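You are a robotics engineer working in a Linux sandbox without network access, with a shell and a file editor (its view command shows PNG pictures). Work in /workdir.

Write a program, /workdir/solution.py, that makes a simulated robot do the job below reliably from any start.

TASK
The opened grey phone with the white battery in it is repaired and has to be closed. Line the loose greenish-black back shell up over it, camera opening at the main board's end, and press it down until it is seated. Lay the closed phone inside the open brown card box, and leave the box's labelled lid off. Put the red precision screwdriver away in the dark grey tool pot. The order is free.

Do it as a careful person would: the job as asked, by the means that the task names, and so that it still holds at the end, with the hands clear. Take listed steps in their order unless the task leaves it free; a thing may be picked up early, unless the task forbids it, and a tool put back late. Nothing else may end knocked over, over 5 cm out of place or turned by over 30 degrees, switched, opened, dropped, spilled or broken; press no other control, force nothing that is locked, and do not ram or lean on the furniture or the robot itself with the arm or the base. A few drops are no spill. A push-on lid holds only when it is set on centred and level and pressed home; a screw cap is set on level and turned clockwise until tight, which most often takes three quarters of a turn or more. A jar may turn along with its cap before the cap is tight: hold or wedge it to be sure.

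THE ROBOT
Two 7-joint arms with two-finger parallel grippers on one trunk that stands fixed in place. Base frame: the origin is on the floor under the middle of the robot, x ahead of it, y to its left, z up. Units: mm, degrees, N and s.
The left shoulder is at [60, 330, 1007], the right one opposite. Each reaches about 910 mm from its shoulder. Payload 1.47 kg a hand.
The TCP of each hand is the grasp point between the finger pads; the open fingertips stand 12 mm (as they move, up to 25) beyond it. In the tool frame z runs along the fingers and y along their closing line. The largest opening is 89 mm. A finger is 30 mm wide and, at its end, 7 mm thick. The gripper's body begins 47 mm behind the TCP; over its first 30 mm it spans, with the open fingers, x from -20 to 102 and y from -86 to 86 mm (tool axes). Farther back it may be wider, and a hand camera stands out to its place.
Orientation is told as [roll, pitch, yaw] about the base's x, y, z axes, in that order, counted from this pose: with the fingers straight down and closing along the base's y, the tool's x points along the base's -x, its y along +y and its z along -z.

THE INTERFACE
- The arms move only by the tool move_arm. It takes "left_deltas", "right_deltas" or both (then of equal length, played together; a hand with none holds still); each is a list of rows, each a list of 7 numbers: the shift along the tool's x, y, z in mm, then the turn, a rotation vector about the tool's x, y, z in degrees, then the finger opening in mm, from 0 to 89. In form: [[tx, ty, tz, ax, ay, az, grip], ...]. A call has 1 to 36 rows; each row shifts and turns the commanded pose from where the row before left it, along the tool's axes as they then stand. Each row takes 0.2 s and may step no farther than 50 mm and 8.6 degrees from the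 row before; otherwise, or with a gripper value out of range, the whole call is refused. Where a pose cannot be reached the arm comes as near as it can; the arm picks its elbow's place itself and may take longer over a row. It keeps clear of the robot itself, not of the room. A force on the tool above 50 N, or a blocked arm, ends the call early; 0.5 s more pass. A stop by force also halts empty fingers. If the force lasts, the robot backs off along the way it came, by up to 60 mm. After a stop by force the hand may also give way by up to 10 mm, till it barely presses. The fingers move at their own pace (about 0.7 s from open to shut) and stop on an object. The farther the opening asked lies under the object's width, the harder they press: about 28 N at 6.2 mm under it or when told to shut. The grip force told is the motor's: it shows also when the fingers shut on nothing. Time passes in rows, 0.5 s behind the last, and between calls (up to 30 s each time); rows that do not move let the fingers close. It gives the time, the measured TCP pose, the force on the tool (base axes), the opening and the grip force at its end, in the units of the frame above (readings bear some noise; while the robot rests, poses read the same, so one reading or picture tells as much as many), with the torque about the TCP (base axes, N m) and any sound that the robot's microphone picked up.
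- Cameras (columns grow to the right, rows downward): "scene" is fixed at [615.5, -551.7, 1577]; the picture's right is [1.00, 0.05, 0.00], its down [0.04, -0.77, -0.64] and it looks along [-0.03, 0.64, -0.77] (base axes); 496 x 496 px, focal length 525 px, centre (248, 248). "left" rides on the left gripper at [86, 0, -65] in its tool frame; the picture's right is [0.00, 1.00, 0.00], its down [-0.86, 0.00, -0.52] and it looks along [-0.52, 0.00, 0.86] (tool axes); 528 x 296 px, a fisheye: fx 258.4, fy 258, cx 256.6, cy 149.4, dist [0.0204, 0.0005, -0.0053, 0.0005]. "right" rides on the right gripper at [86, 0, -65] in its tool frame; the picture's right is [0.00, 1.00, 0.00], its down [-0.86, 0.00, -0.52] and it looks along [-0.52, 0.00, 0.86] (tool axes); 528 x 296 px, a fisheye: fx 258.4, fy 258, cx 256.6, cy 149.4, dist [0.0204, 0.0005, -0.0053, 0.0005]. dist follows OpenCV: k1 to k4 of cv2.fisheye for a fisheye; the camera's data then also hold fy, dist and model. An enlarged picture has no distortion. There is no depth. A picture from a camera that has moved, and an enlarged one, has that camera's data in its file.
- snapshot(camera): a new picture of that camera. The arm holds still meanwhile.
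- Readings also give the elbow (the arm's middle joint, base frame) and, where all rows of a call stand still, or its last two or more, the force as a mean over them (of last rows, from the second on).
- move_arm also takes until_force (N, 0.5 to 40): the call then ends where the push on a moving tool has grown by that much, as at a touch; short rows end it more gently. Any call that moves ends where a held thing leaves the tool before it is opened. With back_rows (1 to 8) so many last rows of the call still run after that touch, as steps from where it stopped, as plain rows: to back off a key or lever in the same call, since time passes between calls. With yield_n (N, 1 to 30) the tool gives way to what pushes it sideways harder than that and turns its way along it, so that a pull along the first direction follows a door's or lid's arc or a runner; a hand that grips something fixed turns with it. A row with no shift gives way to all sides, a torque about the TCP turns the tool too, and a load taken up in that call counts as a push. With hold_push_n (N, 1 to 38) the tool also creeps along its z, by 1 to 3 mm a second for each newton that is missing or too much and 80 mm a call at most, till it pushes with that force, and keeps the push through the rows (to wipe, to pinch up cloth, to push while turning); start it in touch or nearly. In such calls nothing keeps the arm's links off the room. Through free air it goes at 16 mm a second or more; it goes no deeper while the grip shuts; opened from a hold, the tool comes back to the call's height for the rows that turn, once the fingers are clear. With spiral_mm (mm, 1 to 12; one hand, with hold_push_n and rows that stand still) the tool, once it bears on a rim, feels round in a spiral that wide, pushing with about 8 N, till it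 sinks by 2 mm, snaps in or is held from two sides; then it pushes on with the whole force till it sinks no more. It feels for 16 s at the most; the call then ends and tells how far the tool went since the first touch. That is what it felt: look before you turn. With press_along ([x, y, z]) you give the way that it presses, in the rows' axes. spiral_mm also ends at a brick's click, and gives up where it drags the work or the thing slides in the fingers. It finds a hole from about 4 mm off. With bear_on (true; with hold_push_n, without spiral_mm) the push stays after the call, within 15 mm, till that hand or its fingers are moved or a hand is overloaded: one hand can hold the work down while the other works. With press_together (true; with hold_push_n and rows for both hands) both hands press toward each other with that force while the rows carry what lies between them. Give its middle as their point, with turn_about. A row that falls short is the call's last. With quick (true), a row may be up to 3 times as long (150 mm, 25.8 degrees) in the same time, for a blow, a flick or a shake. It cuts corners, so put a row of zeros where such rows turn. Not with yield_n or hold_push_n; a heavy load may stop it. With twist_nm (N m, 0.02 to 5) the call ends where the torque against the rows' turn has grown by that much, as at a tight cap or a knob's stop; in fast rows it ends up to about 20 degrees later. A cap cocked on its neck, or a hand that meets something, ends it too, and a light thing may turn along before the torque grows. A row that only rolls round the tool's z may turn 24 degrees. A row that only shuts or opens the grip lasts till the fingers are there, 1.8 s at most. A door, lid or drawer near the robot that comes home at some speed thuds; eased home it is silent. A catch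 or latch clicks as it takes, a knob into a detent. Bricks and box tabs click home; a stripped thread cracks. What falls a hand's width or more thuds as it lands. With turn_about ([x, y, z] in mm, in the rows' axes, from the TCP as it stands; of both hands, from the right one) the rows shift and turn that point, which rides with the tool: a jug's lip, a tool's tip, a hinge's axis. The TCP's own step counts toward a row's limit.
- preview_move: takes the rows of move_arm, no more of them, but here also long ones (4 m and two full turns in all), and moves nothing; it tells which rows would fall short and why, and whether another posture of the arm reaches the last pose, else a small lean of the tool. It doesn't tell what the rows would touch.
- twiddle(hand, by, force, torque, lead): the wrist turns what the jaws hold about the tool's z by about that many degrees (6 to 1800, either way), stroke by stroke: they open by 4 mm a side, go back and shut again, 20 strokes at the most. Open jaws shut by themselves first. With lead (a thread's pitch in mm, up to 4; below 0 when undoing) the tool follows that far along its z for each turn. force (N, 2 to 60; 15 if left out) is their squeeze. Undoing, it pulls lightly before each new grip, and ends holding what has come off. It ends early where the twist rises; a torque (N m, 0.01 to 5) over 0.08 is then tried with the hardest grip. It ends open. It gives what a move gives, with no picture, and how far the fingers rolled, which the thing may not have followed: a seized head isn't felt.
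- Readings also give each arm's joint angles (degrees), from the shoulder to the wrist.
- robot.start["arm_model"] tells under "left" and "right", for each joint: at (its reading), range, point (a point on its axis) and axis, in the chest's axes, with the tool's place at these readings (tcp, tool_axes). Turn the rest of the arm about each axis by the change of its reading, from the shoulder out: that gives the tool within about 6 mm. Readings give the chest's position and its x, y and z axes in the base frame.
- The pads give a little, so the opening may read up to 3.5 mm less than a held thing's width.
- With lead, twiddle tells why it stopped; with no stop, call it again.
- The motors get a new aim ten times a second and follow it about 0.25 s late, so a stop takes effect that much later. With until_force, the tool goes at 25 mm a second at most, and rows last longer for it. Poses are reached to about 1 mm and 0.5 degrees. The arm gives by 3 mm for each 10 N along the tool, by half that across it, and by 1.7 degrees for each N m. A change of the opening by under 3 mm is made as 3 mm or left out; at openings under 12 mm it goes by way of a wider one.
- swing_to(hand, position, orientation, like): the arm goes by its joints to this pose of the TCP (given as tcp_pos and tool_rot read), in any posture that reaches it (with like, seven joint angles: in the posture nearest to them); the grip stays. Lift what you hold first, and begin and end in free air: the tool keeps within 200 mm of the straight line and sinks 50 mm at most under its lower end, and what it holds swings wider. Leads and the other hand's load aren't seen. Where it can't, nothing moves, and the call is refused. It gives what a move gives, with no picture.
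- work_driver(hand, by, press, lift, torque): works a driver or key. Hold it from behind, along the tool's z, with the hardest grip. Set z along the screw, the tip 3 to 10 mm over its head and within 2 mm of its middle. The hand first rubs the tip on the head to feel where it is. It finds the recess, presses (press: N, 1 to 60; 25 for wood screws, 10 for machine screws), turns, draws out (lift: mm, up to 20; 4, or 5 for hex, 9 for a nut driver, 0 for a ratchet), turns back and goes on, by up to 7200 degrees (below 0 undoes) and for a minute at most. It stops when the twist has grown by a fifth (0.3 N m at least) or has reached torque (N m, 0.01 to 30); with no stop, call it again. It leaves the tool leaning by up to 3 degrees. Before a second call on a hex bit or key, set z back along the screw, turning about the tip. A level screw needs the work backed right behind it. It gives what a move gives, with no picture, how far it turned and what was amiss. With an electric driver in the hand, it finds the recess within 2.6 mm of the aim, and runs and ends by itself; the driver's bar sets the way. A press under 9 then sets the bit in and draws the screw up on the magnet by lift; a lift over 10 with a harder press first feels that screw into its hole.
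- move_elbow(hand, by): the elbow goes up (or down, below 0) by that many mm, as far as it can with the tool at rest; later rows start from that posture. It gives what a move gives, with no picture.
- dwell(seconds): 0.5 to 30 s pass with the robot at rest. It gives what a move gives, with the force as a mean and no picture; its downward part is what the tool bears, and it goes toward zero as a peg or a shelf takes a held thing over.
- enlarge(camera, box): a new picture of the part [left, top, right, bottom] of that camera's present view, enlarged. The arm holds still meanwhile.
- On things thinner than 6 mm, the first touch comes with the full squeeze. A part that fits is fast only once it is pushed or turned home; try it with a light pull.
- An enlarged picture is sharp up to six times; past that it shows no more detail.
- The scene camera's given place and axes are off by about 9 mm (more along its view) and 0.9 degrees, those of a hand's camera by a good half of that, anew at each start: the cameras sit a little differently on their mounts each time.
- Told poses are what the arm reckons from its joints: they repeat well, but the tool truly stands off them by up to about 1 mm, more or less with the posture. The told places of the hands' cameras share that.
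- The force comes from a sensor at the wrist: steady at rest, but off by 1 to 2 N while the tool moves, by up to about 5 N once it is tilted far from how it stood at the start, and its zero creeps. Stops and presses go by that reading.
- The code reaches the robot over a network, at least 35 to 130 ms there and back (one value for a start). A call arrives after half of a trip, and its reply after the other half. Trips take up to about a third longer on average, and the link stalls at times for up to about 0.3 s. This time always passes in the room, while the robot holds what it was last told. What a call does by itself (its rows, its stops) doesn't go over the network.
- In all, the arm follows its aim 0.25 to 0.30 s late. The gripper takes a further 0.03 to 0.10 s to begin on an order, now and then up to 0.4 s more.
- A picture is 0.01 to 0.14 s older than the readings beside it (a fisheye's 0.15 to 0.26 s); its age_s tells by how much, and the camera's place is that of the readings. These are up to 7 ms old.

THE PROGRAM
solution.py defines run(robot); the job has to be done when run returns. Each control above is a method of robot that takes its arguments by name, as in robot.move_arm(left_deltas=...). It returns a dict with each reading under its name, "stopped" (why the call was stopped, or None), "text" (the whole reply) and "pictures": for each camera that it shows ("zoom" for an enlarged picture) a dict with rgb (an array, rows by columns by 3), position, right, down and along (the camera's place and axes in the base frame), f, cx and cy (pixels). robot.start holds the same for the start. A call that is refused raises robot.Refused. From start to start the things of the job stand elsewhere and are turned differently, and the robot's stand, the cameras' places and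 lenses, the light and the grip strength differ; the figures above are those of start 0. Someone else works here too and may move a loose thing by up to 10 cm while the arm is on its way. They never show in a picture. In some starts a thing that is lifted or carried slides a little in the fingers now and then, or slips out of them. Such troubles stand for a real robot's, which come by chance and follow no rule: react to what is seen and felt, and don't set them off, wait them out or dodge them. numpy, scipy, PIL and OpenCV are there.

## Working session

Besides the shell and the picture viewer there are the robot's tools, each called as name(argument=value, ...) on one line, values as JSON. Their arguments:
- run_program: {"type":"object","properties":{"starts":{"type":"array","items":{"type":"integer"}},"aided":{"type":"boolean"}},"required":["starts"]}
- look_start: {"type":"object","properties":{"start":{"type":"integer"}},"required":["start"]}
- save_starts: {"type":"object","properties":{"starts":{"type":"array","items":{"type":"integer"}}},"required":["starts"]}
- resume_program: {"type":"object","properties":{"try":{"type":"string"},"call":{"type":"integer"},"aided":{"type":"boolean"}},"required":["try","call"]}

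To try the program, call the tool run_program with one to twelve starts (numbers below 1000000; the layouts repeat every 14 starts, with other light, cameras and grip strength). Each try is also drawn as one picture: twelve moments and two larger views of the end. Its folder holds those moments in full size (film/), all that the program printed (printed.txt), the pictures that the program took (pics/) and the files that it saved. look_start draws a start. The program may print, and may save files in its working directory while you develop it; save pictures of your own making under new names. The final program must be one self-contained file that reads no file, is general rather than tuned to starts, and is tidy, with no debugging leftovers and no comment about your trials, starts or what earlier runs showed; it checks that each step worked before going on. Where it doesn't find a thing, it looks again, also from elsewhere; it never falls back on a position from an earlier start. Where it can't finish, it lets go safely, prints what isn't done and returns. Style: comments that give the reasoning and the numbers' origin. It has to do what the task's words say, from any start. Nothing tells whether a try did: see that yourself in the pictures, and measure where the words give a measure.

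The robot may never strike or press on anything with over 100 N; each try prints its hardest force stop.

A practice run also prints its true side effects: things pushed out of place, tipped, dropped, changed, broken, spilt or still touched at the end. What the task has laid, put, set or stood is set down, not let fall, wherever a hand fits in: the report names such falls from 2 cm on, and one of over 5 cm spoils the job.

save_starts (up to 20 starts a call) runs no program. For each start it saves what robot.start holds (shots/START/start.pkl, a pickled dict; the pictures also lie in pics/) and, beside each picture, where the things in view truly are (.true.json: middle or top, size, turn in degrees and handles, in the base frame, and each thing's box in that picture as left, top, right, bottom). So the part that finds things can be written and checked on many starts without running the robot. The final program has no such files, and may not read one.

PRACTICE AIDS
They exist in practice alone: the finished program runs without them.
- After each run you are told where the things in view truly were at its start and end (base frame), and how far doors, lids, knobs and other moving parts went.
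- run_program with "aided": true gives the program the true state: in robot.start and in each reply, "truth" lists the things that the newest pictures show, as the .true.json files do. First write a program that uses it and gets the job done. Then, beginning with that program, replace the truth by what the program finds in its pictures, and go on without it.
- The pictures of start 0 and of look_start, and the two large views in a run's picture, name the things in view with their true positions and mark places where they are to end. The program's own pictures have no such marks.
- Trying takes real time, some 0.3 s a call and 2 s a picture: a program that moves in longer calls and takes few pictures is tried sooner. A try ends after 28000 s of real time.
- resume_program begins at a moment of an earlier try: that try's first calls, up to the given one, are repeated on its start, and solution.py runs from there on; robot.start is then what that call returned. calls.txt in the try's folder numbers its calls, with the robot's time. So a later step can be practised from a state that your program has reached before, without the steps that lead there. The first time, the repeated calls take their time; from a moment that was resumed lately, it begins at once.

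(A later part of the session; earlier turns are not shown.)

```bash
cd /workdir; cat parts/3_arm.py
```

```text
# ---------------------------------------------------------------- the room and the arms

OPEN = 89.0
DOWN = turn(roll=180)       # fingers straight down, the camera on the +x side
NADIR = 31.0                # at this tilt of the tool its camera looks straight down
HOVER = 45.0                # this far over a grasp, the fingertips clear the box's rim
AMPLE = 15.0                # room to spare that covers the errors of sight and of the arm's path
TIGHTEST = -6.0             # the blocks that stand for the hand are that much too large at their corners


def tool_pose(x, y, z, roll, tilt, heading):
    """The camera is on the heading's side; a tilt above 0 leans the fingers that way too."""
    return shift(x, y, z) @ turn(roll, -tilt, heading) @ DOWN


def corner_at(x, tilt, heading, opening):
    """The tool's pose that sets the lowest corner of the fingers (30 mm wide) at (x, 0, 0)."""
    return tool_pose(x, 0, 0, 0, tilt, heading) @ shift(15 * np.sign(tilt), 0, -fingertip(opening))


class Room:
    """Where things were last seen, and how far points are from them."""

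    def __init__(self):
        self.seen, self.bottle = {}, None

    def beside(self, kind, points):
        """How far points are from a thing, as seen from above."""
        x, y, _ = np.moveaxis(place(inverse(self.seen[kind]), points), -1, 0)
        if kind is POT:     # a tube, with a wall 3.5 mm thick
            return abs(np.hypot(x, y) - 33.25) - 1.75
        return np.maximum(abs(x) - kind.size[0] / 2, abs(y) - kind.size[1] / 2)

    def clearance(self, points, ignore=()):
        """The least gap of each set of points (sets, points, 3) to any thing."""
        gaps = [np.full(points.shape[:2], 1e3)]
        if self.bottle is not None:
            aside = np.linalg.norm(points[..., :2] - self.bottle, axis=-1) - BOTTLE_RADIUS
            gaps.append(np.maximum(aside, points[..., 2] - BENCH - BOTTLE_HEIGHT))
        if POT in self.seen:
            # A shelf stands behind the work, so the hand stays within 45 mm beyond the pot's
            # middle, or 130 mm beyond another thing's (half its length, and the camera).
            ends = [pose[0, 3] + (45 if kind is POT else 130) for kind, pose in self.seen.items()]
            gaps.append(max(ends) - points[..., 0])
        for kind, pose in self.seen.items():
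            if kind not in ignore:
                gap = np.maximum(self.beside(kind, points), points[..., 2] - pose[2, 3] - kind.size[2])
                # Flat things are better avoided but bar no way: the hand comes down by touch.
                gaps.append(gap if kind in (BOX, POT) else np.maximum(gap, 3))
        return np.min(gaps, axis=(0, 2))


class Arm:
    """One arm: its readings, its moves and its camera."""

    def __init__(self, robot, name, room):
        self.robot, self.name, self.room = robot, name, room
        self.side = 1 if name == "left" else -1
        self.shoulder = np.add(robot.start["chest position"], robot.start["arm_model"][name]["point"][0])
        self.grip = OPEN
        self.load, self.hold = None, None       # the kind that it holds, and its pose in the tool frame
        self.read(robot.start)
        self.free_height = self.pose[2, 3]      # where its last way through free air ended
        self.unloaded = self.force              # what it felt in free air before its last grasp
        self.posture = None                     # its joint angles when it was first parked
        self.lens = robot.start["pictures"][name]
        camera = np.eye(4)
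        camera[:3] = np.transpose([self.lens[key] for key in ("right", "down", "along", "position")])
        self.mount, self.calibrated = inverse(self.pose) @ camera, False

    def read(self, reply):
        self.position, self.angles, force, self.opening, self.joints = (
            reply[f"{self.name}_{key}"] for key in ("tcp_pos", "tool_rot", "force", "width", "joint angles"))
        self.pose = shift(*self.position) @ turn(*self.angles) @ turn(pitch=180)
        self.force = np.array(reply.get(f"{self.name}_mean force", force), float)

    def load_corners(self):
        return place(self.pose @ self.hold, self.load.hull)

    # ------------------------------------------------ where it can go

    def margins(self, poses, opening, working_at=(), loaded=False):
        """The room (mm, AMPLE at most) that each tool pose leaves to the arm's limits and to
        things. The fingers and their load may come close to what they are working at."""
        poses = np.reshape(poses, (-1, 4, 4))
        # From the arm's model: the last joint lies 247 mm behind the TCP, the wrist 76 mm
        # beside it, and that 649 mm from the shoulder at most.
        along = poses[:, :3, 2]
        last_joint = poses[:, :3, 3] - 247 * along
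        line = last_joint - self.shoulder
        outward = unit(line - (line * along).sum(1, keepdims=True) * along)
        wrist = last_joint - 76 * outward
        reach = 649 - 8 - np.linalg.norm(wrist - self.shoulder, axis=1)
        # The last joint ends at 175 degrees; the elbow's place may add 15 to this estimate.
        roll = 160 - np.degrees(np.arccos(np.clip((outward * poses[:, :3, 0]).sum(1), -1, 1)))
        links = np.stack([last_joint + 80 * along, last_joint + 40 * along, last_joint,
                          *(wrist + share * (self.shoulder - wrist) for share in (0, 0.08, 0.16, 0.24))], axis=1)
        body = place(poses, np.vstack([wire_frame(block, 20) for block in [*body_blocks(opening), CAMERA_BLOCK]]))
        fingers = [wire_frame(block, 8) for block in finger_blocks(opening)]
        if loaded:
            fingers.append(place(self.hold, wire_frame(self.load.hull, 15)))
        return np.min([
            np.full(len(poses), AMPLE), reach / 2, roll,
            self.room.clearance(links) - 55,                    # the links' radius
            self.room.clearance(body),
            body[..., 2].min(1) - BENCH - 18,                   # odds and ends lie up to 18 mm high
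            self.room.clearance(place(poses, np.vstack(fingers)), working_at)], axis=0)

    def figures(self, pose):
        """A pose as tool_pose takes it. The heading is counted on from the direction of the
        arm, so that going from one to another never turns the wrist past its end."""
        roll, pitch, yaw = Rotation.from_matrix((pose @ DOWN)[:3, :3]).as_euler("xyz", degrees=True)
        radial = self.radial(pose)
        return np.array([*pose[:3, 3], roll, -pitch, radial + wrapped(yaw - radial)])

    def radial(self, pose):
        x, y, _ = pose[:3, 3] - self.shoulder
        return np.degrees(np.arctan2(y, x))

    def path(self, stations, stride=None):
        """Poses from the present one through the stations, a row's step apart."""
        stride = stride or (25 if self.load else 40)
        figures, poses = [self.figures(pose) for pose in [self.pose, *stations]], []
        for start, end in zip(figures, figures[1:]):
            count = int(np.ceil(max(np.linalg.norm((end - start)[:3]) / stride, abs(end - start)[3:].sum() / 8)))
            poses += [tool_pose(*between) for between in np.linspace(start, end, count + 1)[1:]]
        return poses

    def route(self, goal):
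        """A clear way to a pose in free air: straight, else higher, else drawn back too."""
        def margins(poses):
            return self.margins(poses, self.grip, [self.load], loaded=bool(self.load))

        if margins(goal) < TIGHTEST:
            raise Failed(f"the {self.name} hand has no room at its goal")
        wanted, routes = min(10, *margins([self.pose, goal])) - 1, []
        for back, rise in itertools.product((0, 100, 200), (None, 0, 30, 70, 130, 220)):
            ends = [self.pose, goal]
            if rise is not None:
                ends = [shift(z=max(self.pose[2, 3], goal[2, 3]) + rise - pose[2, 3]) @ pose for pose in ends]
            drawn = [shift(*-back * unit(pose[:2, 2] + 0.2 * unit((pose[:3, 3] - self.shoulder)[:2]))) @ pose
                     for pose in ends]
            if apart(*ends)[1] > 90:
                # A wide turn is made with the fingers down. Swung round while they point along
                # the forearm, the wrist would roll over and lose much of its reach.
                middle = shift(*(drawn[0] + drawn[1])[:3, 3] / 2)
                if max(slope_of(pose @ DOWN) for pose in ends) > 40:
                    drawn.insert(1, middle @ tool_pose(0, 0, 0, 0, 15, self.radial(middle)))
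            poses = self.path([ends[0], *drawn, ends[1], goal]) or [goal]
            routes.append((margins(poses).min(), poses))
            if routes[-1][0] >= wanted:
                break
        margin, poses = max(routes, key=first)
        if margin < min(wanted, TIGHTEST):
            raise Failed(f"the {self.name} hand has no clear way")
        return poses

    def detours(self, goal):
        """Other clear ways from the bench to a pose with raised fingers: the hand turns ahead
        near the start, 60 mm higher as its load then dips, and bows its way outward."""
        wanted = min(9, *self.margins([self.pose, goal], self.grip, [self.load], loaded=True)) - 1
        for x, y, bow in corners(range(-90, 31, 30), range(0, 161, 40), range(0, 151, 50)):
            there = shift(x, y * self.side, 60) @ self.pose
            turned = tool_pose(*there[:3, 3], 0, 15, self.radial(there))
            start, end = self.figures(turned), self.figures(goal)
            # Height and tilt, which the reach depends on, are there after 0.6 of the way.
            bowed = tool_pose(*start + (end - start) * [0.6, 0.6, 1, 0.6, 1, 0.6] + [bow, 0, 0, 0, 0, 0])
            poses = self.path([there, turned, bowed, goal])
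            if self.margins(poses, self.grip, [self.load], loaded=True).min() >= wanted:
                yield poses

    # ------------------------------------------------ moving

    def play(self, poses, rests=2, **options):
        """Run through poses. Rows count from the measured pose, so errors never add up."""
        rows = []
        for before, after in zip([self.pose, *poses], poses):
            step = inverse(before) @ after
            rows.append([*step[:3, 3], *Rotation.from_matrix(step[:3, :3]).as_rotvec(degrees=True), self.grip])
        rows += [[0, 0, 0, 0, 0, 0, self.grip]] * rests
        for start in range(0, len(rows), 36):
            deltas = {f"{self.name}_deltas": np.round(rows[start:start + 36], 3).tolist()}
            reply = self.robot.move_arm(**deltas, **options)
            self.read(reply)
            stopped = reply["stopped"] or ""
            if self.load and (self.opening < self.grip + 2 or "left the tool" in stopped):
                lost, self.load = self.load, None
                del self.room.seen[lost]
                raise Failed(f"the {lost.name} has left the fingers")
            if "as much as was asked" in stopped:       # the touch that until_force waits for
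                break
            if stopped:
                raise Failed(stopped)
        return reply

    def follow(self, poses):
        self.play(poses)
        if poses and np.greater(apart(self.pose, poses[-1]), (12, 4)).any():
            raise Failed(f"the {self.name} arm fell short")

    def go(self, goal, stride=None):
        self.follow(self.path([goal], stride))

    def travel(self, goal, way=None):
        self.follow(way or self.route(goal))
        self.free_height = goal[2, 3]

    def park(self):
        """Up, back and to its own side. A far reach can leave a joint rolled over, which costs
        reach later; here there is room to swing the arm back to the posture that it first had."""
        self.travel(tool_pose(420, 440 * self.side, BENCH + 360, 0, 15, 0))
        self.posture = self.posture or list(self.joints)
        if abs(np.subtract(self.joints, self.posture)).max() > 120:
            with contextlib.suppress(self.robot.Refused):
                self.read(self.robot.swing_to(hand=self.name, position=self.position, orientation=self.angles,
                                              like=self.posture))

    def withdraw(self):
        """Straight up again to the height from which it came down."""
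        self.go(shift(z=max(self.free_height - self.pose[2, 3], 0)) @ self.pose, 15)

    def touch_down(self, goal, beyond=8):
        """Come down on a pose, and a little beyond, till something is touched. Gives the height
        over the pose at which it stopped. The last 10 mm go slowly, as a stop takes 0.25 s;
        3 N lies above the 1 to 2 N by which the sensor is off in motion."""
        for height, stride in ((10, 3.5), (-beyond, 1.5)):
            if self.play(self.path([shift(z=height) @ goal], stride), 0, until_force=3)["stopped"]:
                break
        return self.pose[2, 3] - goal[2, 3]

        self.grip = opening
        self.play([], 5)

    def release(self, opening):
        self.load = None
        self.set_grip(opening)

    # ------------------------------------------------ looking

    def picture(self, box):
        zoom = self.robot.enlarge(camera=self.name, box=[int(side) for side in box])["pictures"]["zoom"]
        return View(zoom, self.pose @ self.mount)

    def look(self, points):
        """An enlarged picture round these points, with the hand's own parts left out."""
        local = unit(place(inverse(self.pose @ self.mount), points))
        slopes = local[:, :2] / np.maximum(local[:, 2:], 0.45)      # an enlargement ends at 65 degrees
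        # A fisheye's radius grows with the angle; its distortion adds under 3 per cent.
        focal, size = self.lens["f"], np.array(self.lens["rgb"].shape[1::-1])
        limit = np.tan(size / 2 / focal)
        inside = np.clip(slopes, -0.8 * limit, 0.8 * limit)
        middle = (inside.min(0) + inside.max(0)) / 2
        # An enlargement is square, so a box that is cut short by the picture's edge still does.
        half = np.minimum(max(abs(slopes - middle).max(), 0.1), limit - abs(middle) * [0, 1])
        box = [self.lens["cx"], self.lens["cy"]] + focal * np.arctan([middle - half, middle + half])
        view = self.picture(np.clip(box, 0, size).ravel())
        for block in finger_blocks(self.opening) + body_blocks(self.opening):
            view.hide(place(self.pose, block))
        return view

    def calibrate(self):
        """The camera sits some mm off its told place; its own open fingers show by how much."""
        view, edges = self.picture([110, 250, 410, 290]), finger_edges(self.opening)
        freedom = (8, 8, 8, 0, 0, 0)
        _, pose = max((view.fit(edges, self.pose @ shift(*offset), freedom, 5)
                       for offset in corners(*[(-7, 0, 7)] * 3)), key=first)
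        support, pose = view.fit(edges, pose, freedom, 1)
        if support > 0.6:
            self.mount, self.calibrated = inverse(pose) @ self.pose @ self.mount, True
```

```bash
cd /workdir; head -330 parts/4_job.py
```

```text
# ---------------------------------------------------------------- the job

class Grip:
    """How a kind is taken: its width, the openings to come down with and to ask for, and
    grasps (tool poses in its frame) from places (x from middle, tilt, heading), the best first."""

    def __init__(self, width, wide, tight, places, middle=0.0):
        self.width, self.wide, self.tight = width, wide, tight
        self.grasps = [corner_at(middle + x, tilt, heading, width) for x, tilt, heading in places]

    def opening(self, grasp):
        """A thing that lies askew between the fingers needs them wider apart, by 27 mm at 54 degrees."""
        return self.wide + 33 * abs(grasp[0, 1])


def both_ways(places):
    return [place for x, tilt in places for place in ((x, tilt, 0), (-x, tilt, 180))]


# The more a hand leans, the farther it reaches; beyond 53 degrees its body is too near the bench.
FAR_TILTS = (NADIR, 42, 53)
GRIPS = {
    # The thin shell gets 4 mm of squeeze (20 N), near its middle, so that it hangs level.
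    SHELL: Grip(76.5, 86, 72.5, both_ways([(-8, NADIR), (-25, NADIR), (-8, 15), (-8, 45)])),
    # The phone is held off its middle, so that its far end can dip to the floor of the box,
    # which the fingers can't reach. Its power key lies 24 to 37 mm towards the head, and the
    # fingers cover 13 mm ahead of their corner: from that end, they hold it farther out.
    CLOSED: Grip(77, 86, 66, [(-26, NADIR, 0), (-26, 42, 0), (53, NADIR, 180), (53, 42, 180)]),
    # The screwdriver, only to be moved on the bench, is held by its handle: anywhere on it, if it fell far out.
    DRIVER: Grip(7, 30, 0, both_ways([(-12, 5), (-12, 15), *itertools.product((-3, -14, -24, 16), FAR_TILTS)]),
                 HANDLE_MIDDLE)}
# For the pot it is held by its cap, the hand leaning towards the blade with the camera
# behind. Tip down, the hand then points 20 degrees or more below level, camera on top.
CAP_GRASP = corner_at(-52.5, -20, 180, 8)
SKIM = 0.3          # the things are thin, so the fingertips shut just above the bench
LEAST = 2.0         # the least room with which a grasp is still tried
# The phone in the box: its far end on the floor (4 mm up) and 10 mm from the wall. At a dip
# of 12 degrees the bars behind the fingers, which don't fit in, stay just above the rim.
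IN_BOX = shift(80, 0, 4) @ turn(pitch=12) @ shift(-78)
LOOKOUTS = ((560, 160), (640, 40), (500, 300))      # x and outward y, 350 mm over the bench
MOVED = 120.0       # the 10 cm by which someone may move a thing, and the error of sight
OVER_POT = 95.0     # lifted by this, the screwdriver's tip is 18 mm above the pot's rim
TRIES = 10          # for each step; slips come by chance, so several in a row are no sign of a fault
LOOKS = 3           # sightings that may disagree before the step is begun anew


def lifted(pose, *heights):
    return np.array([shift(z=height) @ pose for height in heights])


def before_pot(tool):
    """From right above the pot the fingers hide it; from 90 mm farther back they don't."""
    return shift(*-90 * unit(tool[:2, 2]), OVER_POT) @ tool


def differ(one, other, distance, angle):
    """Whether two sightings of a thing lie farther apart than that."""
    return np.linalg.norm((one - other)[:2, 3]) > distance or abs(wrapped(yaw_of(one) - yaw_of(other))) > angle


class Job:
    def __init__(self, robot):
        self.troubles = (Failed, robot.Refused)
        self.room = Room()
        self.seen = self.room.seen
        self.arms = [Arm(robot, name, self.room) for name in ("right", "left")]
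        self.working = list(self.arms)
        self.loose = {PHONE, SHELL, DRIVER, BOX, POT}       # what there is to be seen on the bench
        self.lost = set()                                   # what has to be looked for all over it
        self.homes = {}                                     # where things lay when they were first lifted
        self.lookouts = collections.deque(LOOKOUTS)
        # A shell that didn't snap was laid amiss; so later aims are 1 mm off, each another way.
        self.aims = itertools.cycle([shift(), shift(y=-1), shift(x=1), shift(y=1), shift(x=-1)])

    # ------------------------------------------------ finding things

    def use(self, arm):
        """Take the other arm out of the way."""
        for other in self.working:
            if other is not arm:
                other.park()
        self.working = [arm] if arm else []

    def survey(self, *needed):
        """Look from above with each hand, from one place after another, till the needed things
        show. Things in full view score 0.7 or more, look-alikes under 0.6. One that stays
        hidden, as the phone does under its shell, keeps the place where it was last seen."""
        for x, y in self.lookouts:
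            self.lost.update(self.loose - self.seen.keys())
            sightings = {kind: [] for kind in self.loose}
            for arm in reversed(self.arms):
                self.use(arm)
                arm.grip = OPEN
                arm.travel(tool_pose(x, y * arm.side, BENCH + 350, 0, NADIR, 0))
                if not arm.calibrated:
                    arm.calibrate()
                middle = arm.pose[:2, 3] + [120, 0]
                view = arm.look(place(standing(*middle), [(0, -380, 0), (0, 380, 0)]))
                view.hide(PEDESTAL)
                bottle = view.bottle()
                if bottle is not None:
                    self.room.bottle = bottle
                for kind, found in sightings.items():
                    area = (middle, 340) if kind in self.lost else (self.seen[kind][:2, 3], MOVED)
                    score, pose = view.find(kind, *area, 0.9, LEANS if kind is CLOSED else ())
                    if kind is DRIVER and kind in self.lost and score <= 0.6:
                        # Only 3 pixels wide here, it takes on the colour of a light top; a close-up tells.
                        score, pose = self.look_at(arm, kind, pose).judge(kind, pose, 0.9)
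                    found.append((score, pose))
            for kind, found in sightings.items():
                score, pose = max(found, key=first)
                # A known place gives way only to a clear sighting elsewhere.
                if score > 0.6 and kind in self.lost or score > 0.75 and differ(pose, self.seen[kind], 15, 8):
                    self.seen[kind] = pose
                    self.lost.discard(kind)
            if self.lost.isdisjoint(needed) and all(arm.calibrated for arm in self.arms):
                return
        missing = [kind.name for kind in needed if kind not in self.seen]
        if missing:
            raise Failed(f"can't find the {' or the '.join(missing)}")

    def look_at(self, arm, kind, pose, border=15):
        """A picture of a thing at this pose. What the hand holds is measured in it, then left out."""
        points = place(pose, (kind.hull + border * np.sign(kind.hull)) * [1, 1, 0] + [0, 0, kind.level])
        if arm.load in (SHELL, CLOSED):
            view = arm.look(np.vstack([points, arm.load_corners()]))
            self.measure_hold(arm, view)
        else:
            view = arm.look(points)
        if arm.load:
            view.hide(arm.load_corners())
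        elif kind is BOX and CLOSED in self.seen:
            view.hide(place(self.seen[CLOSED], CLOSED.hull))
        return view

    def measure_hold(self, arm, view):
        """A flat thing may slide along the fingers, and tips easily about their closing line."""
        fits, pinch = [], shift(-15, 0, fingertip(arm.opening))
        for slide, tip in itertools.product((0, -12, 12), (0, -8, 8, -16, 16, -25, 25)):
            guess = arm.pose @ pinch @ turn(pitch=tip) @ inverse(pinch) @ arm.hold @ shift(slide)
            fits.append(view.fit(arm.load.edges, guess, (6, 2, 4, 2, 8, 2), 4))
            if fits[-1][0] > 0.75:
                break
        support, pose = max(fits, key=first)
        if support < 0.45:
            raise Failed(f"can't make out the {arm.load.name} in the fingers")
        arm.hold = inverse(arm.pose) @ pose

    def measure_swing(self, arm):
        """The screwdriver may swing about its cap; where its red ends tells by how much."""
        view = arm.look(arm.load_corners())
        holds = np.array([arm.hold @ shift(-50, 0, 5) @ turn(pitch=angle) @ shift(50, 0, -5)
                          for angle in range(-14, 21, 2)])
        handle, blade = (view.colour_at("red", place(arm.pose @ holds, corners(np.linspace(*xs, 9), [-1, 0, 1], [4])))
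                         for xs in ((-12, 12), (22, 46)))
        scores = handle.mean(1) - blade.mean(1)
        if scores.max() < 0.45:
            raise Failed("the screwdriver isn't straight in the fingers")
        arm.hold = holds[scores.argmax()]

    def relocate(self, arm, kind, leans=()):
        """See a thing again where it was, else as far off as someone may have moved it. Tells
        whether it is still about where it was."""
        before = self.seen[kind]
        view, guess = self.look_at(arm, kind, before), laid_flat(before) if leans else before
        score, pose = view.judge(kind, guess, leans=leans)
        if score < 0.75:        # seen from afar, it may be 10 mm off, and a fit finds it from 4 mm
            guesses = [guess @ shift(*offset) for offset in corners((-7, 0, 7), (-7, 0, 7))]
            score, pose = max((view.judge(kind, guess, leans=leans) for guess in guesses), key=first)
        if score < 0.75:
            _, guess = self.look_at(arm, kind, before, MOVED).find(kind, before[:2, 3], MOVED, leans=leans)
            # A wide picture is so coarse that any veined top may pass; only a close-up counts.
            elsewhere = self.look_at(arm, kind, guess).judge(kind, guess, leans=leans)
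            score, pose = max((score + 0.03, pose), elsewhere, key=first)
        if score < 0.58:
            self.lost.add(kind)
            self.lookouts.rotate(-1)        # were it a look-alike, the same view would show it again
            raise Failed(f"the {kind.name} is no longer where it was seen")
        self.seen[kind] = pose
        return not differ(pose, before, 10, 5)

    def confirm(self, arm, kind):
        """Measure a thing once more from close by, where the hand hides much of it. Tells
        whether it has stayed in its place."""
        before = self.seen[kind]
        support, pose = self.look_at(arm, kind, before, 8).fit(kind.edges, before, (3, 2, 2, 0, 0, 1), 3, 0.15)
        # Seen along its length, only the screwdriver's sides can be relied on: half the score.
        if support < (0.35 if kind is DRIVER else 0.55) or differ(pose, before, 6, 3):
            return False
        self.seen[kind] = pose
        return True

    # ------------------------------------------------ taking things up and setting them down

    def margin_at(self, arm, kind, poses, grasp):
        """The room for a grasp, and for hovering over it, at each of the thing's poses."""
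        tools = np.reshape(poses, (-1, 4, 4)) @ grasp
        return np.minimum(arm.margins(tools, GRIPS[kind].opening(grasp), [kind]),
                          arm.margins(shift(z=HOVER) @ tools, OPEN, [kind]))

    def take(self, kind, grasps, ease):
        """Pick a thing up with an arm and a grasp that also suit its goal; ease(arm, grasp)
        tells the room there. If none suits both, it is first moved to where one does."""
        options = [(ease(arm, grasp), arm, grasp) for arm in self.arms for grasp in grasps]
        most = max(options, key=first)[0]
        if most < TIGHTEST:
            raise Failed(f"no hand can bring the {kind.name} to its place")
        options = [(arm, grasp) for room, arm, grasp in options if room >= min(most - 1, 5)]
        for _ in range(2 * LOOKS):      # it may have to be taken twice
            # Of grasps with 8 mm of room or more, the one listed first is taken.
            margin, arm, grasp = max(((min(8, *self.margin_at(arm, kind, self.seen[kind], grasp)), arm, grasp)
                                      for arm, grasp in options), key=first)
            if margin < LEAST:
                self.relay(kind, options)
            elif self.pick(arm, kind, grasp):
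                return arm
        raise Failed(f"the {kind.name} doesn't lie still within reach")

    def free_spots(self, kind):
        """Free places for a thing near its first one, and how far each is from that (its corners' mean)."""
        home = self.homes.get(kind, self.seen[kind])
        steps = np.arange(-150, 151, 30)
        spots = np.array([standing(*home[:2, 3] + (dx, dy), yaw_of(home) + yaw)
                          for dx, dy, yaw in corners(steps, steps, range(0, 360, 20))])
        outlines = place(spots, wire_frame(kind.hull * [1, 1, 0], 15))
        spots = spots[(self.room.clearance(outlines, [kind]) > 25) & (outlines[..., 0].min(1) >= self.front())]
        return spots, abs(place(spots, kind.hull) - place(home, kind.hull)).sum(2).mean(1)

    def front(self):
        """Only what lies behind the middle of some thing is known to be bench."""
        return min(pose[0, 3] for pose in [*self.seen.values(), *self.homes.values()])

    def relay(self, kind, takers):
        """Move a thing to a free spot at which one of the takers can grasp it. From far out,
        any free spot is a gain: a more upright hand can turn it there."""
        grip, here = GRIPS[kind], self.seen[kind]
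        spots, ways = self.free_spots(kind)
        taking = np.max([self.margin_at(arm, kind, spots, grasp) for arm, grasp in takers], axis=0)
        if differ(here, self.homes.get(kind, here), 150, 180):
            taking = np.maximum(taking, LEAST + 1)
        # 1 mm of room is worth as much as 50 mm of way, or as 20 places in the list of grasps.
        spots, taking, cost = (values[taking > LEAST] for values in (spots, taking, ways / 50))
        options = []
        for (rank, grasp), arm in itertools.product(enumerate(grip.grasps), self.arms):
            room = self.margin_at(arm, kind, here, grasp)[0]
            if room > LEAST and len(spots):
                options.append((min(room, 10) - rank / 20, arm, grasp))
        plans = []
        for merit, arm, grasp in sorted(options, key=first, reverse=True)[:12]:
            rooms = np.minimum(taking, self.margin_at(arm, kind, spots, grasp))
            merits = np.where(rooms > LEAST, merit + np.minimum(rooms, merit + 5) - cost, -np.inf)
            if rooms.max() > LEAST:
                plans.append((merits.max(), arm, grasp, spots[merits.argmax()]))
        if plans:
            _, arm, grasp, spot = max(plans, key=first)
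            if self.pick(arm, kind, grasp):
                self.set_down(arm, spot)
        elif kind is DRIVER:
            self.lead_round()
        else:
            raise Failed(f"no hand can move the {kind.name} to where it can be taken")

    def lead_round(self):
        """Fallen far out or against the pot, the screwdriver may lie so that no hand can line up
        with its handle; and fingers that shut on it askew ride over it. So an open finger leads
        one end round till it is in line; then they shut and draw it back along the bench."""
        grip, here, plans = GRIPS[DRIVER], self.seen[DRIVER], []
        # It rests on its cap and on the front of its handle, and turns about the one that is not led.
        ends = ((42, -50, 180), (12, -50, 180), (-41, 15, 0), (-41, 15, 180), (12, -50, 0))     # x, pivot, heading
        for arm, (x, pivot, heading), tilt, skew in itertools.product(self.arms, ends, FAR_TILTS, range(-54, 55, 18)):
            grasp, square = (corner_at(x, tilt, heading + angle, grip.width) for angle in (skew, 0))
            room = self.margin_at(arm, DRIVER, here, grasp)[0]
            if room < LEAST:
                continue
            lined = here @ shift(pivot) @ turn(yaw=skew) @ shift(-pivot)
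            led = lined @ shift(y=np.sign(skew * (x - pivot)) * (grip.opening(grasp) - grip.width) / 2) @ square
            room = min(room, *arm.margins([(here @ grasp + led) / 2, led], grip.opening(grasp), [DRIVER]))
            for way in (10, 30, 50, 70):
                end = lined @ shift(way if heading else -way)
                room = min(room, *arm.margins(end @ square, grip.wide, [DRIVER]))
                if room > LEAST and (end @ square)[0, 3] > self.front():
                    legs = np.diff([here @ grasp, led, lined @ square, end @ square], axis=0)[:, :3, 3]
                    plans.append((min(room, 8) + (way - abs(skew) / 2) / 20, arm, grasp, legs, end))
        if not plans:
            raise Failed("no hand can get at the screwdriver")
        _, arm, grasp, legs, end = max(plans, key=first)
        if self.come_down(arm, DRIVER, grasp):
            for opening, leg in zip((arm.grip, arm.grip, grip.tight), legs):
                arm.set_grip(opening)
                arm.go(shift(*leg) @ arm.pose, 5)
            self.let_go(arm, DRIVER, end)

    def come_down(self, arm, kind, grasp):
        """Set the open fingers round a thing. False if it has been moved, so that the plan is stale."""
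        self.use(arm)
        arm.grip = OPEN
        arm.travel(shift(z=HOVER) @ self.seen[kind] @ grasp)
        if not self.relocate(arm, kind):
            return False
        arm.set_grip(GRIPS[kind].opening(grasp))
        pose, arm.unloaded = self.seen[kind], arm.force
        arm.touch_down(shift(z=max(BENCH - pose[2, 3], -8)) @ pose @ grasp, 10)
        level = place(arm.pose, np.vstack(finger_blocks(arm.opening)))[:, 2].min()
        # A finger that stops 4 mm above the thing's foot has landed on something.
        if level <= max(BENCH, pose[2, 3]) + 4:
            # The fingers grow longer as they shut. A thing that lies on another is gripped at its own height.
            arm.go(shift(z=max(level + SKIM - pose[2, 3], -2.5)) @ pose @ grasp)
            if self.confirm(arm, kind):
                return True
        arm.withdraw()
        return False

    def pick(self, arm, kind, grasp):
        """Grasp and lift a thing. False if the plan is stale."""
        grip = GRIPS[kind]
        if not self.come_down(arm, kind, grasp):
            return False
        arm.set_grip(grip.tight)
        if abs(arm.opening - grip.width) > 4 or arm.opening < grip.tight + 2:
            shut = arm.opening
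            arm.set_grip(grip.wide)
            raise Failed(f"the fingers shut to {shut} mm, not on the {kind.name}")
        # The fingers have centred and squared it; along them it lies as seen.
        along = (grasp @ inverse(arm.pose) @ self.seen[kind])[0, 3]
        arm.load, arm.hold = kind, inverse(grasp) @ shift(along, 0, -SKIM)
        self.homes.setdefault(kind, self.seen[kind])
        arm.go(shift(z=25) @ arm.pose, 8)
        if kind is not DRIVER:
```

```bash
cd /workdir; tail -n +331 parts/4_job.py; cat dev/devlog.py dev/e12.py
```

```text
            self.measure_hold(arm, arm.look(arm.load_corners()))
            if slope_of(arm.pose @ arm.hold) > 6:
                raise Failed(f"the {kind.name} sags in the fingers")
            self.weigh(arm)
        return True

    def weigh(self, arm):
        """Only a seated shell brings the phone along: together they weigh 1.8 N, the shell 0.3 N."""
        arm.set_grip(arm.grip)
        kind = arm.load
        closed = arm.unloaded[2] - arm.force[2] > 1.0
        if closed != (kind is CLOSED):
            self.set_down(arm, self.seen[kind])
            self.note_closed(closed)
            raise Failed(f"the shell {'is seated already' if closed else 'came off the phone'}")

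    def note_closed(self, closed):
        before, after = ((SHELL, PHONE), (CLOSED,)) if closed else ((CLOSED,), (SHELL, PHONE))
        pose = self.seen[before[0]]
        for kind in before:
            self.seen.pop(kind, None)
        self.seen.update(dict.fromkeys(after, laid_flat(pose)))
        self.loose = self.loose.difference(before).union(after)

    def set_down(self, arm, pose):
        arm.travel(shift(z=25) @ pose @ inverse(arm.hold))
        arm.touch_down(pose @ inverse(arm.hold))
        self.let_go(arm, arm.load, pose)

    def let_go(self, arm, kind, pose):
        """Open the fingers on a thing that stands at this pose, and lift them clear of it."""
        self.seen[kind] = pose
        arm.release(GRIPS[kind].wide)
        arm.go(shift(z=HOVER) @ arm.pose, 15)

    def line_up(self, arm, kind, goal, high, short):
        """Bring the held thing over another and measure both in the same pictures, so that
        the camera's errors cancel: from behind or beside it and that high up, where
        most of the other shows, then from 16 mm up and that far short. goal() gives the
        held thing's aim."""
        def station(back, aside, up):
            tool = goal() @ inverse(arm.hold)
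            return shift(*aside * unit(tool[:2, 1]) - back * unit(tool[:2, 0]), up) @ tool

        for _ in range(LOOKS):
            # Of the stations with room, the nearest lies on the way. The one behind is worth
            # 60 mm more: from the side, a thing's flank shows and makes it seem too wide.
            stations = np.array([station(100, 0, high), station(0, 120, high), station(0, -120, high)])
            rooms = np.minimum(arm.margins(stations, arm.grip, [arm.load], loaded=True), 3)
            ways = np.linalg.norm(stations[:, :3, 3] - arm.pose[:3, 3], axis=1)
            arm.travel(stations[np.argmax(100 * rooms - ways + [60, 0, 0])])
            if self.relocate(arm, kind):
                arm.travel(station(short, 0, high))
                touched = arm.play(arm.path([station(short, 0, 16)], 4), until_force=3)["stopped"]
                if not touched and self.confirm(arm, kind):
                    return
                arm.withdraw()
        raise Failed(f"can't line the {arm.load.name} up with the {kind.name}")

    def hover(self, point, height, tilts, opening, short=0):
        """Bring a hand's fingertips that high over a point, or short of it, at the first tilt
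        that leaves room. Gives the arm, and its pose when lowered by that height."""
        options = [(arm, shift(*point) @ turn(yaw=arm.radial(shift(*point))) @ corner_at(-short, tilt, 0, opening))
                   for tilt in tilts for arm in self.working + self.arms]
        touchable = [SHELL, PHONE, CLOSED, BOX]
        _, arm, goal = max(((min(8, *arm.margins(lifted(goal, 0, height), opening, touchable)), arm, goal)
                            for arm, goal in options), key=first)
        self.use(arm)
        arm.set_grip(opening)
        arm.travel(shift(z=height) @ goal)
        return arm, goal

    def shove(self, start, end):
        """Push with shut fingertips, slowly and level, from one point to another."""
        arm, goal = self.hover(start, HOVER, range(0, 57, 8), 0)
        if arm.touch_down(goal, 0) > 3:
            raise Failed("there is no room for a finger beside the phone")
        # The phone slides at 2 N; what takes 10 N is jammed.
        arm.play(arm.path([shift(*end - start) @ goal], 4), until_force=10)
        arm.withdraw()

    def clear_away(self):
        """Put what is held on a free spot, failing that right below, and take the hands away."""
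        def put_back(arm):
            if arm.load:
                spots, ways = self.free_spots(arm.load)
                rooms = self.margin_at(arm, arm.load, spots, inverse(arm.hold))
                if np.any(rooms > LEAST):
                    self.set_down(arm, spots[np.argmin(np.where(rooms > LEAST, ways, np.inf))])

        def put_below(arm):
            if arm.load:
                arm.touch_down(shift(z=BENCH - arm.load_corners()[:, 2].min()) @ arm.pose)
                self.let_go(arm, arm.load, arm.pose @ arm.hold)

        for arm in self.working:
            for move in (Arm.withdraw, put_back, put_below):
                with contextlib.suppress(*self.troubles):
                    move(arm)
        with contextlib.suppress(*self.troubles):
            self.use(None)

    # ------------------------------------------------ the shell

    def close_phone(self):
        self.survey(PHONE, SHELL)
        arm = self.take(SHELL, GRIPS[SHELL].grasps,
                        lambda arm, grasp: arm.margins(lifted(self.seen[PHONE] @ grasp, 4, HOVER), OPEN, [PHONE]).min())
        self.line_up(arm, PHONE, lambda: self.seen[PHONE], 26, 35)
        # The shell's rim guides it home from 1.5 mm off; it then lies 3.5 mm up.
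        arm.touch_down(self.seen[PHONE] @ next(self.aims) @ inverse(arm.hold), 3)
        self.let_go(arm, SHELL, shift(z=3.5) @ self.seen[PHONE])
        if not self.relocate(arm, SHELL):
            raise Failed("the shell didn't stay on the phone")
        self.press()
        self.note_closed(True)

    def press(self):
        """Press the middle of the shell with shut fingers till its clips snap."""
        # The more upright the hand, the less its wrist gives.
        arm, goal = self.hover((*self.seen[SHELL][:2, 3], BENCH + 10.5), 25, range(8, 57, 4), 0)
        empty, pushed, snapped = arm.force, np.zeros(3), False
        if abs(arm.touch_down(goal)) > 5:
            raise Failed("the shell isn't felt at its height")
        # A stretched arm also gives sideways, which would drag the phone; so the aim goes down
        # by 2 mm at a time, and aside by 0.5 mm for each N that is felt that way.
        try:
            while not snapped:
                force = arm.force - empty
                if force[2] > 44 or pushed[2] < -60:
                    raise Failed("the shell doesn't snap")
                step = np.clip(0.5 * force * [1, 1, 0], -2, 2) - [0, 0, 2]
                pushed += step
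                snapped = "snap" in str(arm.play([shift(*step) @ arm.pose]).get("heard"))
        finally:
            arm.play([shift(*-pushed * share) @ arm.pose for share in (0.25, 0.5, 0.75, 1)])
        arm.go(shift(z=HOVER) @ goal, 15)

    # ------------------------------------------------ the box

    def box_phone(self):
        self.survey(CLOSED, BOX)
        # A finger with its bar needs 20 mm. Nearer to the box than that, the phone has fallen there.
        if self.room.beside(BOX, place(self.seen[CLOSED], wire_frame(CLOSED.hull, 15))).min() > 20:
            self.lay_phone()
        remedies = [self.sweep_rim, self.push_clear, self.lay_phone]
        while not self.lies_in_box():
            if not remedies:
                raise Failed("the phone doesn't lie in the box")
            remedies.pop(0)()
        del self.seen[CLOSED]
        self.loose -= {CLOSED, BOX}

    def lies_in_box(self):
        """Look down from 150 mm, where the fingers are out of the way. With the phone in the
        box, card shows on all four rims but not in the middle. Else see where the phone is."""
        def warmth(xs, ys, z):
            """Red over blue, which is 0.5 more for card than for the phone, with or without glare."""
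            points = place(self.seen[BOX], corners(np.linspace(*xs, 9), np.linspace(*ys, 9), [z]))
            return np.median(view.read(view.log, view.project(points)) @ [1, 0, -1])

        x, y = (self.seen[CLOSED] + self.seen[BOX])[:2, 3] / 2
        arm, _ = self.hover((x, y, BENCH + 150), 0, (NADIR, 40, 50), OPEN, 60)
        if not self.confirm(arm, BOX):
            self.relocate(arm, BOX)
        view = self.look_at(arm, BOX, self.seen[BOX])
        rims = [warmth(*ranges, BOX.level) for side in (-1, 1)
                for ranges in (((-60, 60), [side * 48] * 2), ([side * 90.5] * 2, (-25, 25)))]
        if min(rims) > warmth((-50, 50), (-20, 20), 12) + 0.28:
            return True
        self.relocate(arm, CLOSED, LEANS)
        return False

    def lay_phone(self):
        def ways(arm, grasp):
            """The room at the box, and the phone's pose in it, for both ways round."""
            forward = turn(yaw=0 if grasp[0, 0] > 0 else 180)
            goals = [self.seen[BOX] @ turn(yaw=yaw) @ IN_BOX @ forward for yaw in (0, 180)]
            return [(arm.margins(lifted(goal @ grasp, 0, 42), 79, [BOX, CLOSED]).min(), goal) for goal in goals]

        def goal():
            return max(ways(arm, inverse(arm.hold)), key=first)[1]

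        self.seen[CLOSED] = laid_flat(self.seen[CLOSED])
        arm = self.take(CLOSED, GRIPS[CLOSED].grasps, lambda arm, grasp: max(ways(arm, grasp), key=first)[0])
        self.line_up(arm, BOX, goal, 42, 0)
        aim = goal()
        if arm.touch_down(aim @ inverse(arm.hold)) > 7 or not self.confirm(arm, BOX):
            raise Failed("the phone doesn't go down into the box")
        # The box is 95 mm wide inside and each finger 7 mm thick: they may open to 79 mm.
        arm.release(78.5)
        self.seen[CLOSED] = laid_flat(aim, BENCH + 4)
        arm.go(shift(z=60) @ arm.pose, 10)

    def sweep_rim(self):
        """Pass a finger 2 mm over each wall that the phone may lean on, towards the side on
        which the phone's middle is. That pushes its raised edge off the rim."""
        box = self.seen[BOX]
        phone = inverse(box) @ self.seen[CLOSED]
        beyond = abs(phone[:2, 3]) - BOX.size[:2] / 2
        for axis in (0, 1):
            side, wall = np.sign(phone[axis, 3]), BOX.size[axis] / 2
            spans = side * place(phone, CLOSED.hull)[:, axis]
            # The finger starts 35 mm off the phone: its own half, and the error of a leaning outline.
            if beyond.max() < 0 and spans.max() > wall:
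                stops = spans.max() + 35, wall - 8
            elif 0 <= beyond[axis] == beyond.max():
                stops = spans.min() - 35, wall + 8
            else:
                continue
            points = np.array([[*phone[:2, 3], BENCH - box[2, 3] + BOX.size[2] + 2]] * 2)
            points[:, axis] = side * np.array(stops)
            self.shove(*place(box, points))

    def push_clear(self):
        """Push a phone that lies flat against the box along its length, till the fingers fit round it."""
        phone = laid_flat(self.seen[CLOSED])
        ways = np.arange(-180, 181, 10)
        spots = np.array([phone @ shift(way) for way in ways])
        rooms = np.max([self.margin_at(arm, CLOSED, spots, grasp)
                        for arm in self.arms for grasp in GRIPS[CLOSED].grasps], axis=0)
        gaps = self.room.clearance(place(spots, wire_frame(CLOSED.hull, 15)), [CLOSED])
        # It may graze the box, and go 25 mm nearer to the bench's edge than any thing's middle is.
        ways = ways[(rooms > 6) & (gaps > -8) & (spots[:, 0, 3] > self.front() - 25)]
        if self.room.beside(BOX, phone[None, :3, 3]) < 0 or not len(ways):
            raise Failed("the phone can't be pushed clear of the box")
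        way = min(ways, key=abs)
        if way:
            end = -np.sign(way) * CLOSED.size[0] / 2
            self.shove(*place(phone, [(end - np.sign(way) * 30, 0, 1.5), (end + way, 0, 1.5)]))
            self.seen[CLOSED] = phone @ shift(way)

    # ------------------------------------------------ the pot

    def insertion(self, arm, grasp):
        """The room and the tool's pose for the best way to stand the screwdriver in the pot, tip
        on the floor (3 mm up). Leaning it moves the hand off the bottle or brings it in reach."""
        pot = self.seen[POT]
        # Headings of the hand, leans, ways of leaning, and whether the shaft passes the rim
        # (34 mm above its middle) as far out as it may: 22 mm, 6 mm clear of the wall.
        ways = corners(np.arange(-64, 65, 4), (4, 11, 18, 26), np.arange(-120, 121, 20), (0, 1))
        tools = np.array([standing(*pot[:2, 3], heading + way)
                          @ shift(out * (22 - 34 * np.tan(np.radians(lean))), 0, 3 + 43 * np.cos(np.radians(lean)))
                          @ turn(pitch=lean) @ turn(0, 90, 180 - way) @ shift(-8, 0, -4) @ grasp
                          for heading, lean, way, out in ways])
        # The fingers may meet the rim when the tip still has 12 mm to go.
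        rooms = np.min([arm.margins(shift(z=height) @ tools, 16, [DRIVER]) for height in (12, OVER_POT)], axis=0)
        # With room enough, the hand points along the arm and the cap leans away from it.
        best = np.argmax(rooms - abs(ways - [arm.radial(pot), 18, 0, 0]) @ [0.02, 0.05, 0.01, 2])
        return rooms[best], tools[best]

    def stow_driver(self):
        try:
            self.survey(DRIVER, POT)
        except Failed:
            # Not on the bench: it may have slipped right over the pot.
            if POT not in self.seen or not self.stands_in_pot(self.arms):
                raise
        else:
            if not self.stands_in_pot([self.insert_driver()]):
                raise Failed("the screwdriver doesn't show in the pot")
        self.loose.remove(DRIVER)

    def insert_driver(self):
        """Take the screwdriver by its cap and stand it in the pot. Gives the arm that did it."""
        def risk(way):
            """Were the screwdriver to slip over the box, it would lie where no finger fits. A
            row there counts as much as 20 other rows, or as 40 mm nearer to the bench's edge."""
            middles = (np.array(way) @ arm.hold)[:, :3, 3]
            over = (self.room.beside(BOX, middles) < 25).sum() if BOX in self.seen else 0
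            return over + len(way) / 20 - middles[:, 0].min() / 40

        arm = self.take(DRIVER, [CAP_GRASP], lambda arm, grasp: self.insertion(arm, grasp)[0])
        goal = before_pot(self.insertion(arm, inverse(arm.hold))[1])
        arm.travel(goal, min([arm.route(goal), *arm.detours(goal)], key=risk))
        for _ in range(LOOKS):
            self.measure_swing(arm)
            if self.relocate(arm, POT):
                break
            arm.travel(before_pot(self.insertion(arm, inverse(arm.hold))[1]))
        else:
            raise Failed("the pot doesn't stand still")
        _, tool = self.insertion(arm, inverse(arm.hold))
        arm.travel(shift(z=OVER_POT) @ tool)
        if arm.touch_down(tool, 10) > 18:
            raise Failed("the screwdriver doesn't go down into the pot")
        arm.release(16)
        del self.seen[DRIVER]
        arm.withdraw()
        return arm

    def stands_in_pot(self, arms):
        """Whether 30 square mm of red, a tenth of the handle, show in the pot's mouth. The cap
        hides the handle if it points at the camera, but not from two places."""
        _, tool, arm = max(((*self.insertion(arm, CAP_GRASP), arm) for arm in arms), key=first)
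        self.use(arm)
        arm.grip = 16
        lookouts = before_pot(tool) @ np.array([shift(y=aside) for aside in (0, -80, 80)])
        mouth = corners(range(-31, 32), range(-31, 32), [POT.level])
        mouth = place(self.seen[POT], mouth[np.hypot(*mouth.T[:2]) < 32])
        for lookout in (lookouts[0], lookouts[1 + arm.margins(lookouts[1:], arm.grip).argmax()]):
            arm.travel(lookout)
            if (self.look_at(arm, POT, self.seen[POT]).colour_at("red", mouth) > 0.5).sum() > 30:
                return True
        return False


def run(robot):
    job = Job(robot)
    # Each step is due as long as its thing lies loose.
    steps = {SHELL: ("close the phone", job.close_phone),
             CLOSED: ("lay the closed phone in the box", job.box_phone),
             DRIVER: ("put the screwdriver in the pot", job.stow_driver)}
    failures = dict.fromkeys(steps, 0)
    while due := [kind for kind in steps if kind in job.loose and failures[kind] < TRIES]:
        name, step = steps[due[0]]
        try:
            step()
            print(f"Done: {name}.")
        except job.troubles as trouble:
            print(f"Trouble ({name}): {trouble}.")
            failures[due[0]] += 1
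            job.clear_away()
    job.clear_away()
    for kind, (name, _) in steps.items():
        if kind in job.loose or kind is CLOSED and SHELL in job.loose:
            print(f"Not done, or not seen to be done: {name}.")


# ======================= development logging (not part of the final program)
import pickle as _pk, time as _tm, traceback as _tb
class _D: n=0; view=None; truth={}; t=0; fits=[]; robot=None
def _f(p): return '(%.1f %.1f %.1f y%.1f t%.0f)'%(*p[:3,3],yaw_of(p),slope_of(p))
_TN={PHONE:'opened grey phone',SHELL:'black back shell',CLOSED:'black back shell',BOX:'brown card job box',DRIVER:'red precision screwdriver',POT:'grey tool pot'}
def _tr(kind):
    t=_D.truth.get(_TN[kind])
    return '' if t is None else ' T%s y%s t%s z%s'%([round(v) for v in t['centre']],t['yaw'],t['tilt'],t['foot_top_z'])
def _log(*a): print('%.0f'%_D.t,*a)
def _flush():
    v=_D.view
    if v is None: return
    im=(255*(v.rgb[...,::-1]/255.)**.7).astype(np.uint8).copy(); im[v.clear<1]=im[v.clear<1]*.75
    for E,p in v.drawn:
        for u in v.project(place(p,E[:,:3])): cv2.circle(im,tuple(np.round(np.clip(u,-1e3,2e3)*8).astype(int)),6,(0,255,255),-1,cv2.LINE_AA,3)
    cv2.putText(im,str(v.n),(5,22),0,.7,(0,0,255),2)
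    cv2.imwrite('v%02d.jpg'%v.n,im); _D.view=None
def _wrap(cls,name):
    def deco(fn):
        orig=getattr(cls,name); setattr(cls,name,lambda self,*a,**k: fn(orig,self,*a,**k))
    return deco
@_wrap(Arm,'picture')
def _(orig,self,box):
    _flush(); v=orig(self,box); pic=_D.reply['pictures']['zoom']; v.rgb=pic['rgb']; _D.n+=1; v.n=_D.n; v.drawn=[]; _D.view=v
    _pk.dump(dict(pic=pic,camera=v.camera,tool=self.pose,opening=self.opening,hold=self.hold,load=self.load and self.load.name,truth=_D.truth,seen={k.name:p for k,p in self.room.seen.items()}),open('v%02d.pkl'%v.n,'wb'))
    return v
_depth=[0]
def _kind(edges): return next((k for k in _TN if k.edges is edges),None)
@_wrap(View,'fit')
def _(orig,self,edges,*a,**k):
    r=orig(self,edges,*a,**k); kind=_kind(edges)
    if not _depth[0] and kind: _log(' v%d fit'%self.n,kind.name,'%.2f'%r[0],_f(r[1]),_tr(kind)); self.drawn.append((edges,r[1]))
    return r
def _quiet(orig,*a,**k):
    _depth[0]+=1
    try: return orig(*a,**k)
    finally: _depth[0]-=1
for _n in ('judge','find'):
    def _mk(nm):
        @_wrap(View,nm)
        def _(orig,self,kind,*a,**k):
            r=_quiet(orig,self,kind,*a,**k)
            if not _depth[0]:
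                x=' ring %.2f/%.2f'%(self.ring_contrast(kind,r[1]),self.ring_contrast(kind,r[1]@turn(yaw=180))) if kind in (SHELL,CLOSED) else ''
                _log(' v%d'%self.n,nm,kind.name,'%.2f c%.2f'%(r[0],self.colours_suit(kind,r[1]))+x,_f(r[1]),_tr(kind)); self.drawn.append((kind.edges,r[1]))
            return r
    _mk(_n)
@_wrap(Job,'measure_hold')
def _(orig,self,arm,view):
    h=arm.hold; best=[0]; f=view.fit
    def fit(*a,**k):
        r=f(*a,**k); best[0]=max(best[0],r[0]); return r
    view.fit=fit
    try: _quiet(orig,self,arm,view)
    finally:
        del view.fit; d=inverse(h)@arm.hold
        _log(' v%d hold'%view.n,'%.2f'%best[0],'d',d[:3,3].round(1),Rotation.from_matrix(d[:3,:3]).as_euler('xyz',degrees=True).round(1),_f(arm.pose@arm.hold),_tr(arm.load)); view.drawn.append((arm.load.edges,arm.pose@arm.hold))
@_wrap(Arm,'calibrate')
def _(orig,self):
    m=self.mount; orig(self); _log('calib',self.name,self.calibrated,(self.mount-m)[:3,3].round(1))
@_wrap(Arm,'play')
def _(orig,self,poses,*a,**k):
    try: return orig(self,poses,*a,**k)
    finally:
        r=_D.reply
        if (r['stopped'] and 'as much as was asked' not in r['stopped']) or r.get('heard') or (abs(self.force).max()>5 and self.grip>0 or self.force[2]>27):
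            _log('  #%d'%_D.calls,self.name[0],'at',self.figures(self.pose).round(1),'F',self.force,'w',self.opening,('touch' if 'as much as was asked' in r['stopped'] else 'STOP '+r['stopped'][:130]) if r['stopped'] else '',r.get('heard') or '')
@_wrap(Job,'pick')
def _(orig,self,arm,kind,grasp):
    _log('PICK',kind.name,arm.name); r=orig(self,arm,kind,grasp); _log('picked',r); return r
@_wrap(Arm,'touch_down')
def _(orig,self,goal,*a):
    r=orig(self,goal,*a); _log('  #%d touch'%_D.calls,'off',(self.figures(self.pose)-self.figures(goal)).round(1),'z %.1f'%self.pose[2,3],'stopped' if _D.reply['stopped'] else 'NO TOUCH'); return r
@_wrap(Arm,'travel')
def _(orig,self,goal,way=None):
    poses=way or self.route(goal); m=self.margins(poses,self.grip,[self.load],loaded=bool(self.load))
    _log(' #%d travel'%_D.calls,self.name[0],self.figures(goal).round(),'n',len(poses),'m %.0f'%m.min(),'top %.0f'%max(p[2,3] for p in poses),'overbox %d'%(self.room.beside(BOX,(np.array(poses)@self.hold)[:,:3,3])<25).sum() if self.load is DRIVER and BOX in self.room.seen else '')
    try: return orig(self,goal,poses)
    finally:
        if slope_of(goal@DOWN)>46 or abs(_D.reply.get(self.name+'_joint angles',[0]*7)[4])>70: _log('   joints',np.round(_D.reply.get(self.name+'_joint angles',0)))
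@_wrap(Arm,'park')
def _(orig,self):
    orig(self); _log('   parked',self.name[0],np.round(self.joints),'d %.0f'%abs(np.subtract(self.joints,self.posture)).max())
@_wrap(Arm,'look')
def _(orig,self,points):
    v=orig(self,points); u=v.project(points); out=max((-u).max(),(u-528).max())
    if 3<out and v.focal>130: _log('   v%d uncovered by %.0f px f %.0f'%(v.n,out,v.focal))
    return v
@_wrap(Job,'weigh')
def _(orig,self,arm):
    try: orig(self,arm)
    finally: _log('  weight %.2f'%(arm.unloaded[2]-arm.force[2]))
@_wrap(Job,'measure_swing')
def _(orig,self,arm):
    h=arm.hold; orig(self,arm); _log('  swing %.0f'%apart(h,arm.hold)[1])
@_wrap(Job,'stands_in_pot')
def _(orig,self,arm):
    r=orig(self,arm); _log('  red',r); return r
@_wrap(Arm,'set_grip')
def _(orig,self,opening):
    orig(self,opening)
    if opening in (0,66,72.5) and not self.load: _log('  #%d grip'%_D.calls,self.opening,'tips z %.1f'%place(self.pose,np.vstack(finger_blocks(self.opening)))[:,2].min(),'Fz %.1f'%self.force[2])
class _Robot:
    def __init__(s,r): s.r=r; s.start=r.start; s.Refused=r.Refused; _D.calls=0
    def __getattr__(s,n):
        def call(**k):
            r=getattr(s.r,n)(**k); _D.reply=r; _D.calls+=1; _D.t=r.get('time',_D.t)
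            if n=='swing_to': _log('SWING',r['text'][:200].replace('\n',' '))
            if n=='enlarge' and 'truth' in r: _D.truth={t['name']:t for t in r['truth'] if 'centre' in t}
            return r
        return call
_run=run
def run(robot):
    import contextlib, io
    np.set_printoptions(suppress=True,linewidth=200); buf=io.StringIO(); t=_tm.time()
    try:
        with contextlib.redirect_stdout(buf): _run(_Robot(robot))
    except Exception: buf.write(_tb.format_exc()); print('CRASH',_tb.format_exc()[-400:])
    _flush(); open('log.txt','w').write(buf.getvalue())
    print(' '.join('%s x%d'%(k.split('): ')[-1][:60],len(list(g))) for k,g in itertools.groupby(l for l in buf.getvalue().split('\n') if l.startswith(('Trouble','Not')))),'| %d pics %.0f s real'%(_D.n,_tm.time()-t))
# dev experiment: let the driver go late on its way to the pot, once
_rng=np.random.default_rng()
@_wrap(Arm,'travel')
def _(orig,self,goal,way=None):
    if way and self.load is DRIVER and not _D.__dict__.get('dropped'):
        _D.dropped=True; self.follow(way[:len(way)-_rng.integers(0,8)]); self.release(30); del self.room.seen[DRIVER]; self.play([],8)
        _log('DROPPED at',self.pose[:3,3].round()); raise Failed('let go for practice')
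    return orig(self,goal,way)
@_wrap(Job,'come_down')
def _(orig,self,arm,kind,grasp):
    if kind is DRIVER: _log('GRASP tilt %.0f heading %.0f x %.0f room %.0f'%(slope_of(grasp@DOWN),yaw_of(grasp@DOWN),place(grasp,[(-15,0,25)])[0,0],self.margin_at(arm,kind,self.seen[kind],grasp)[0]))
    return orig(self,arm,kind,grasp)
```

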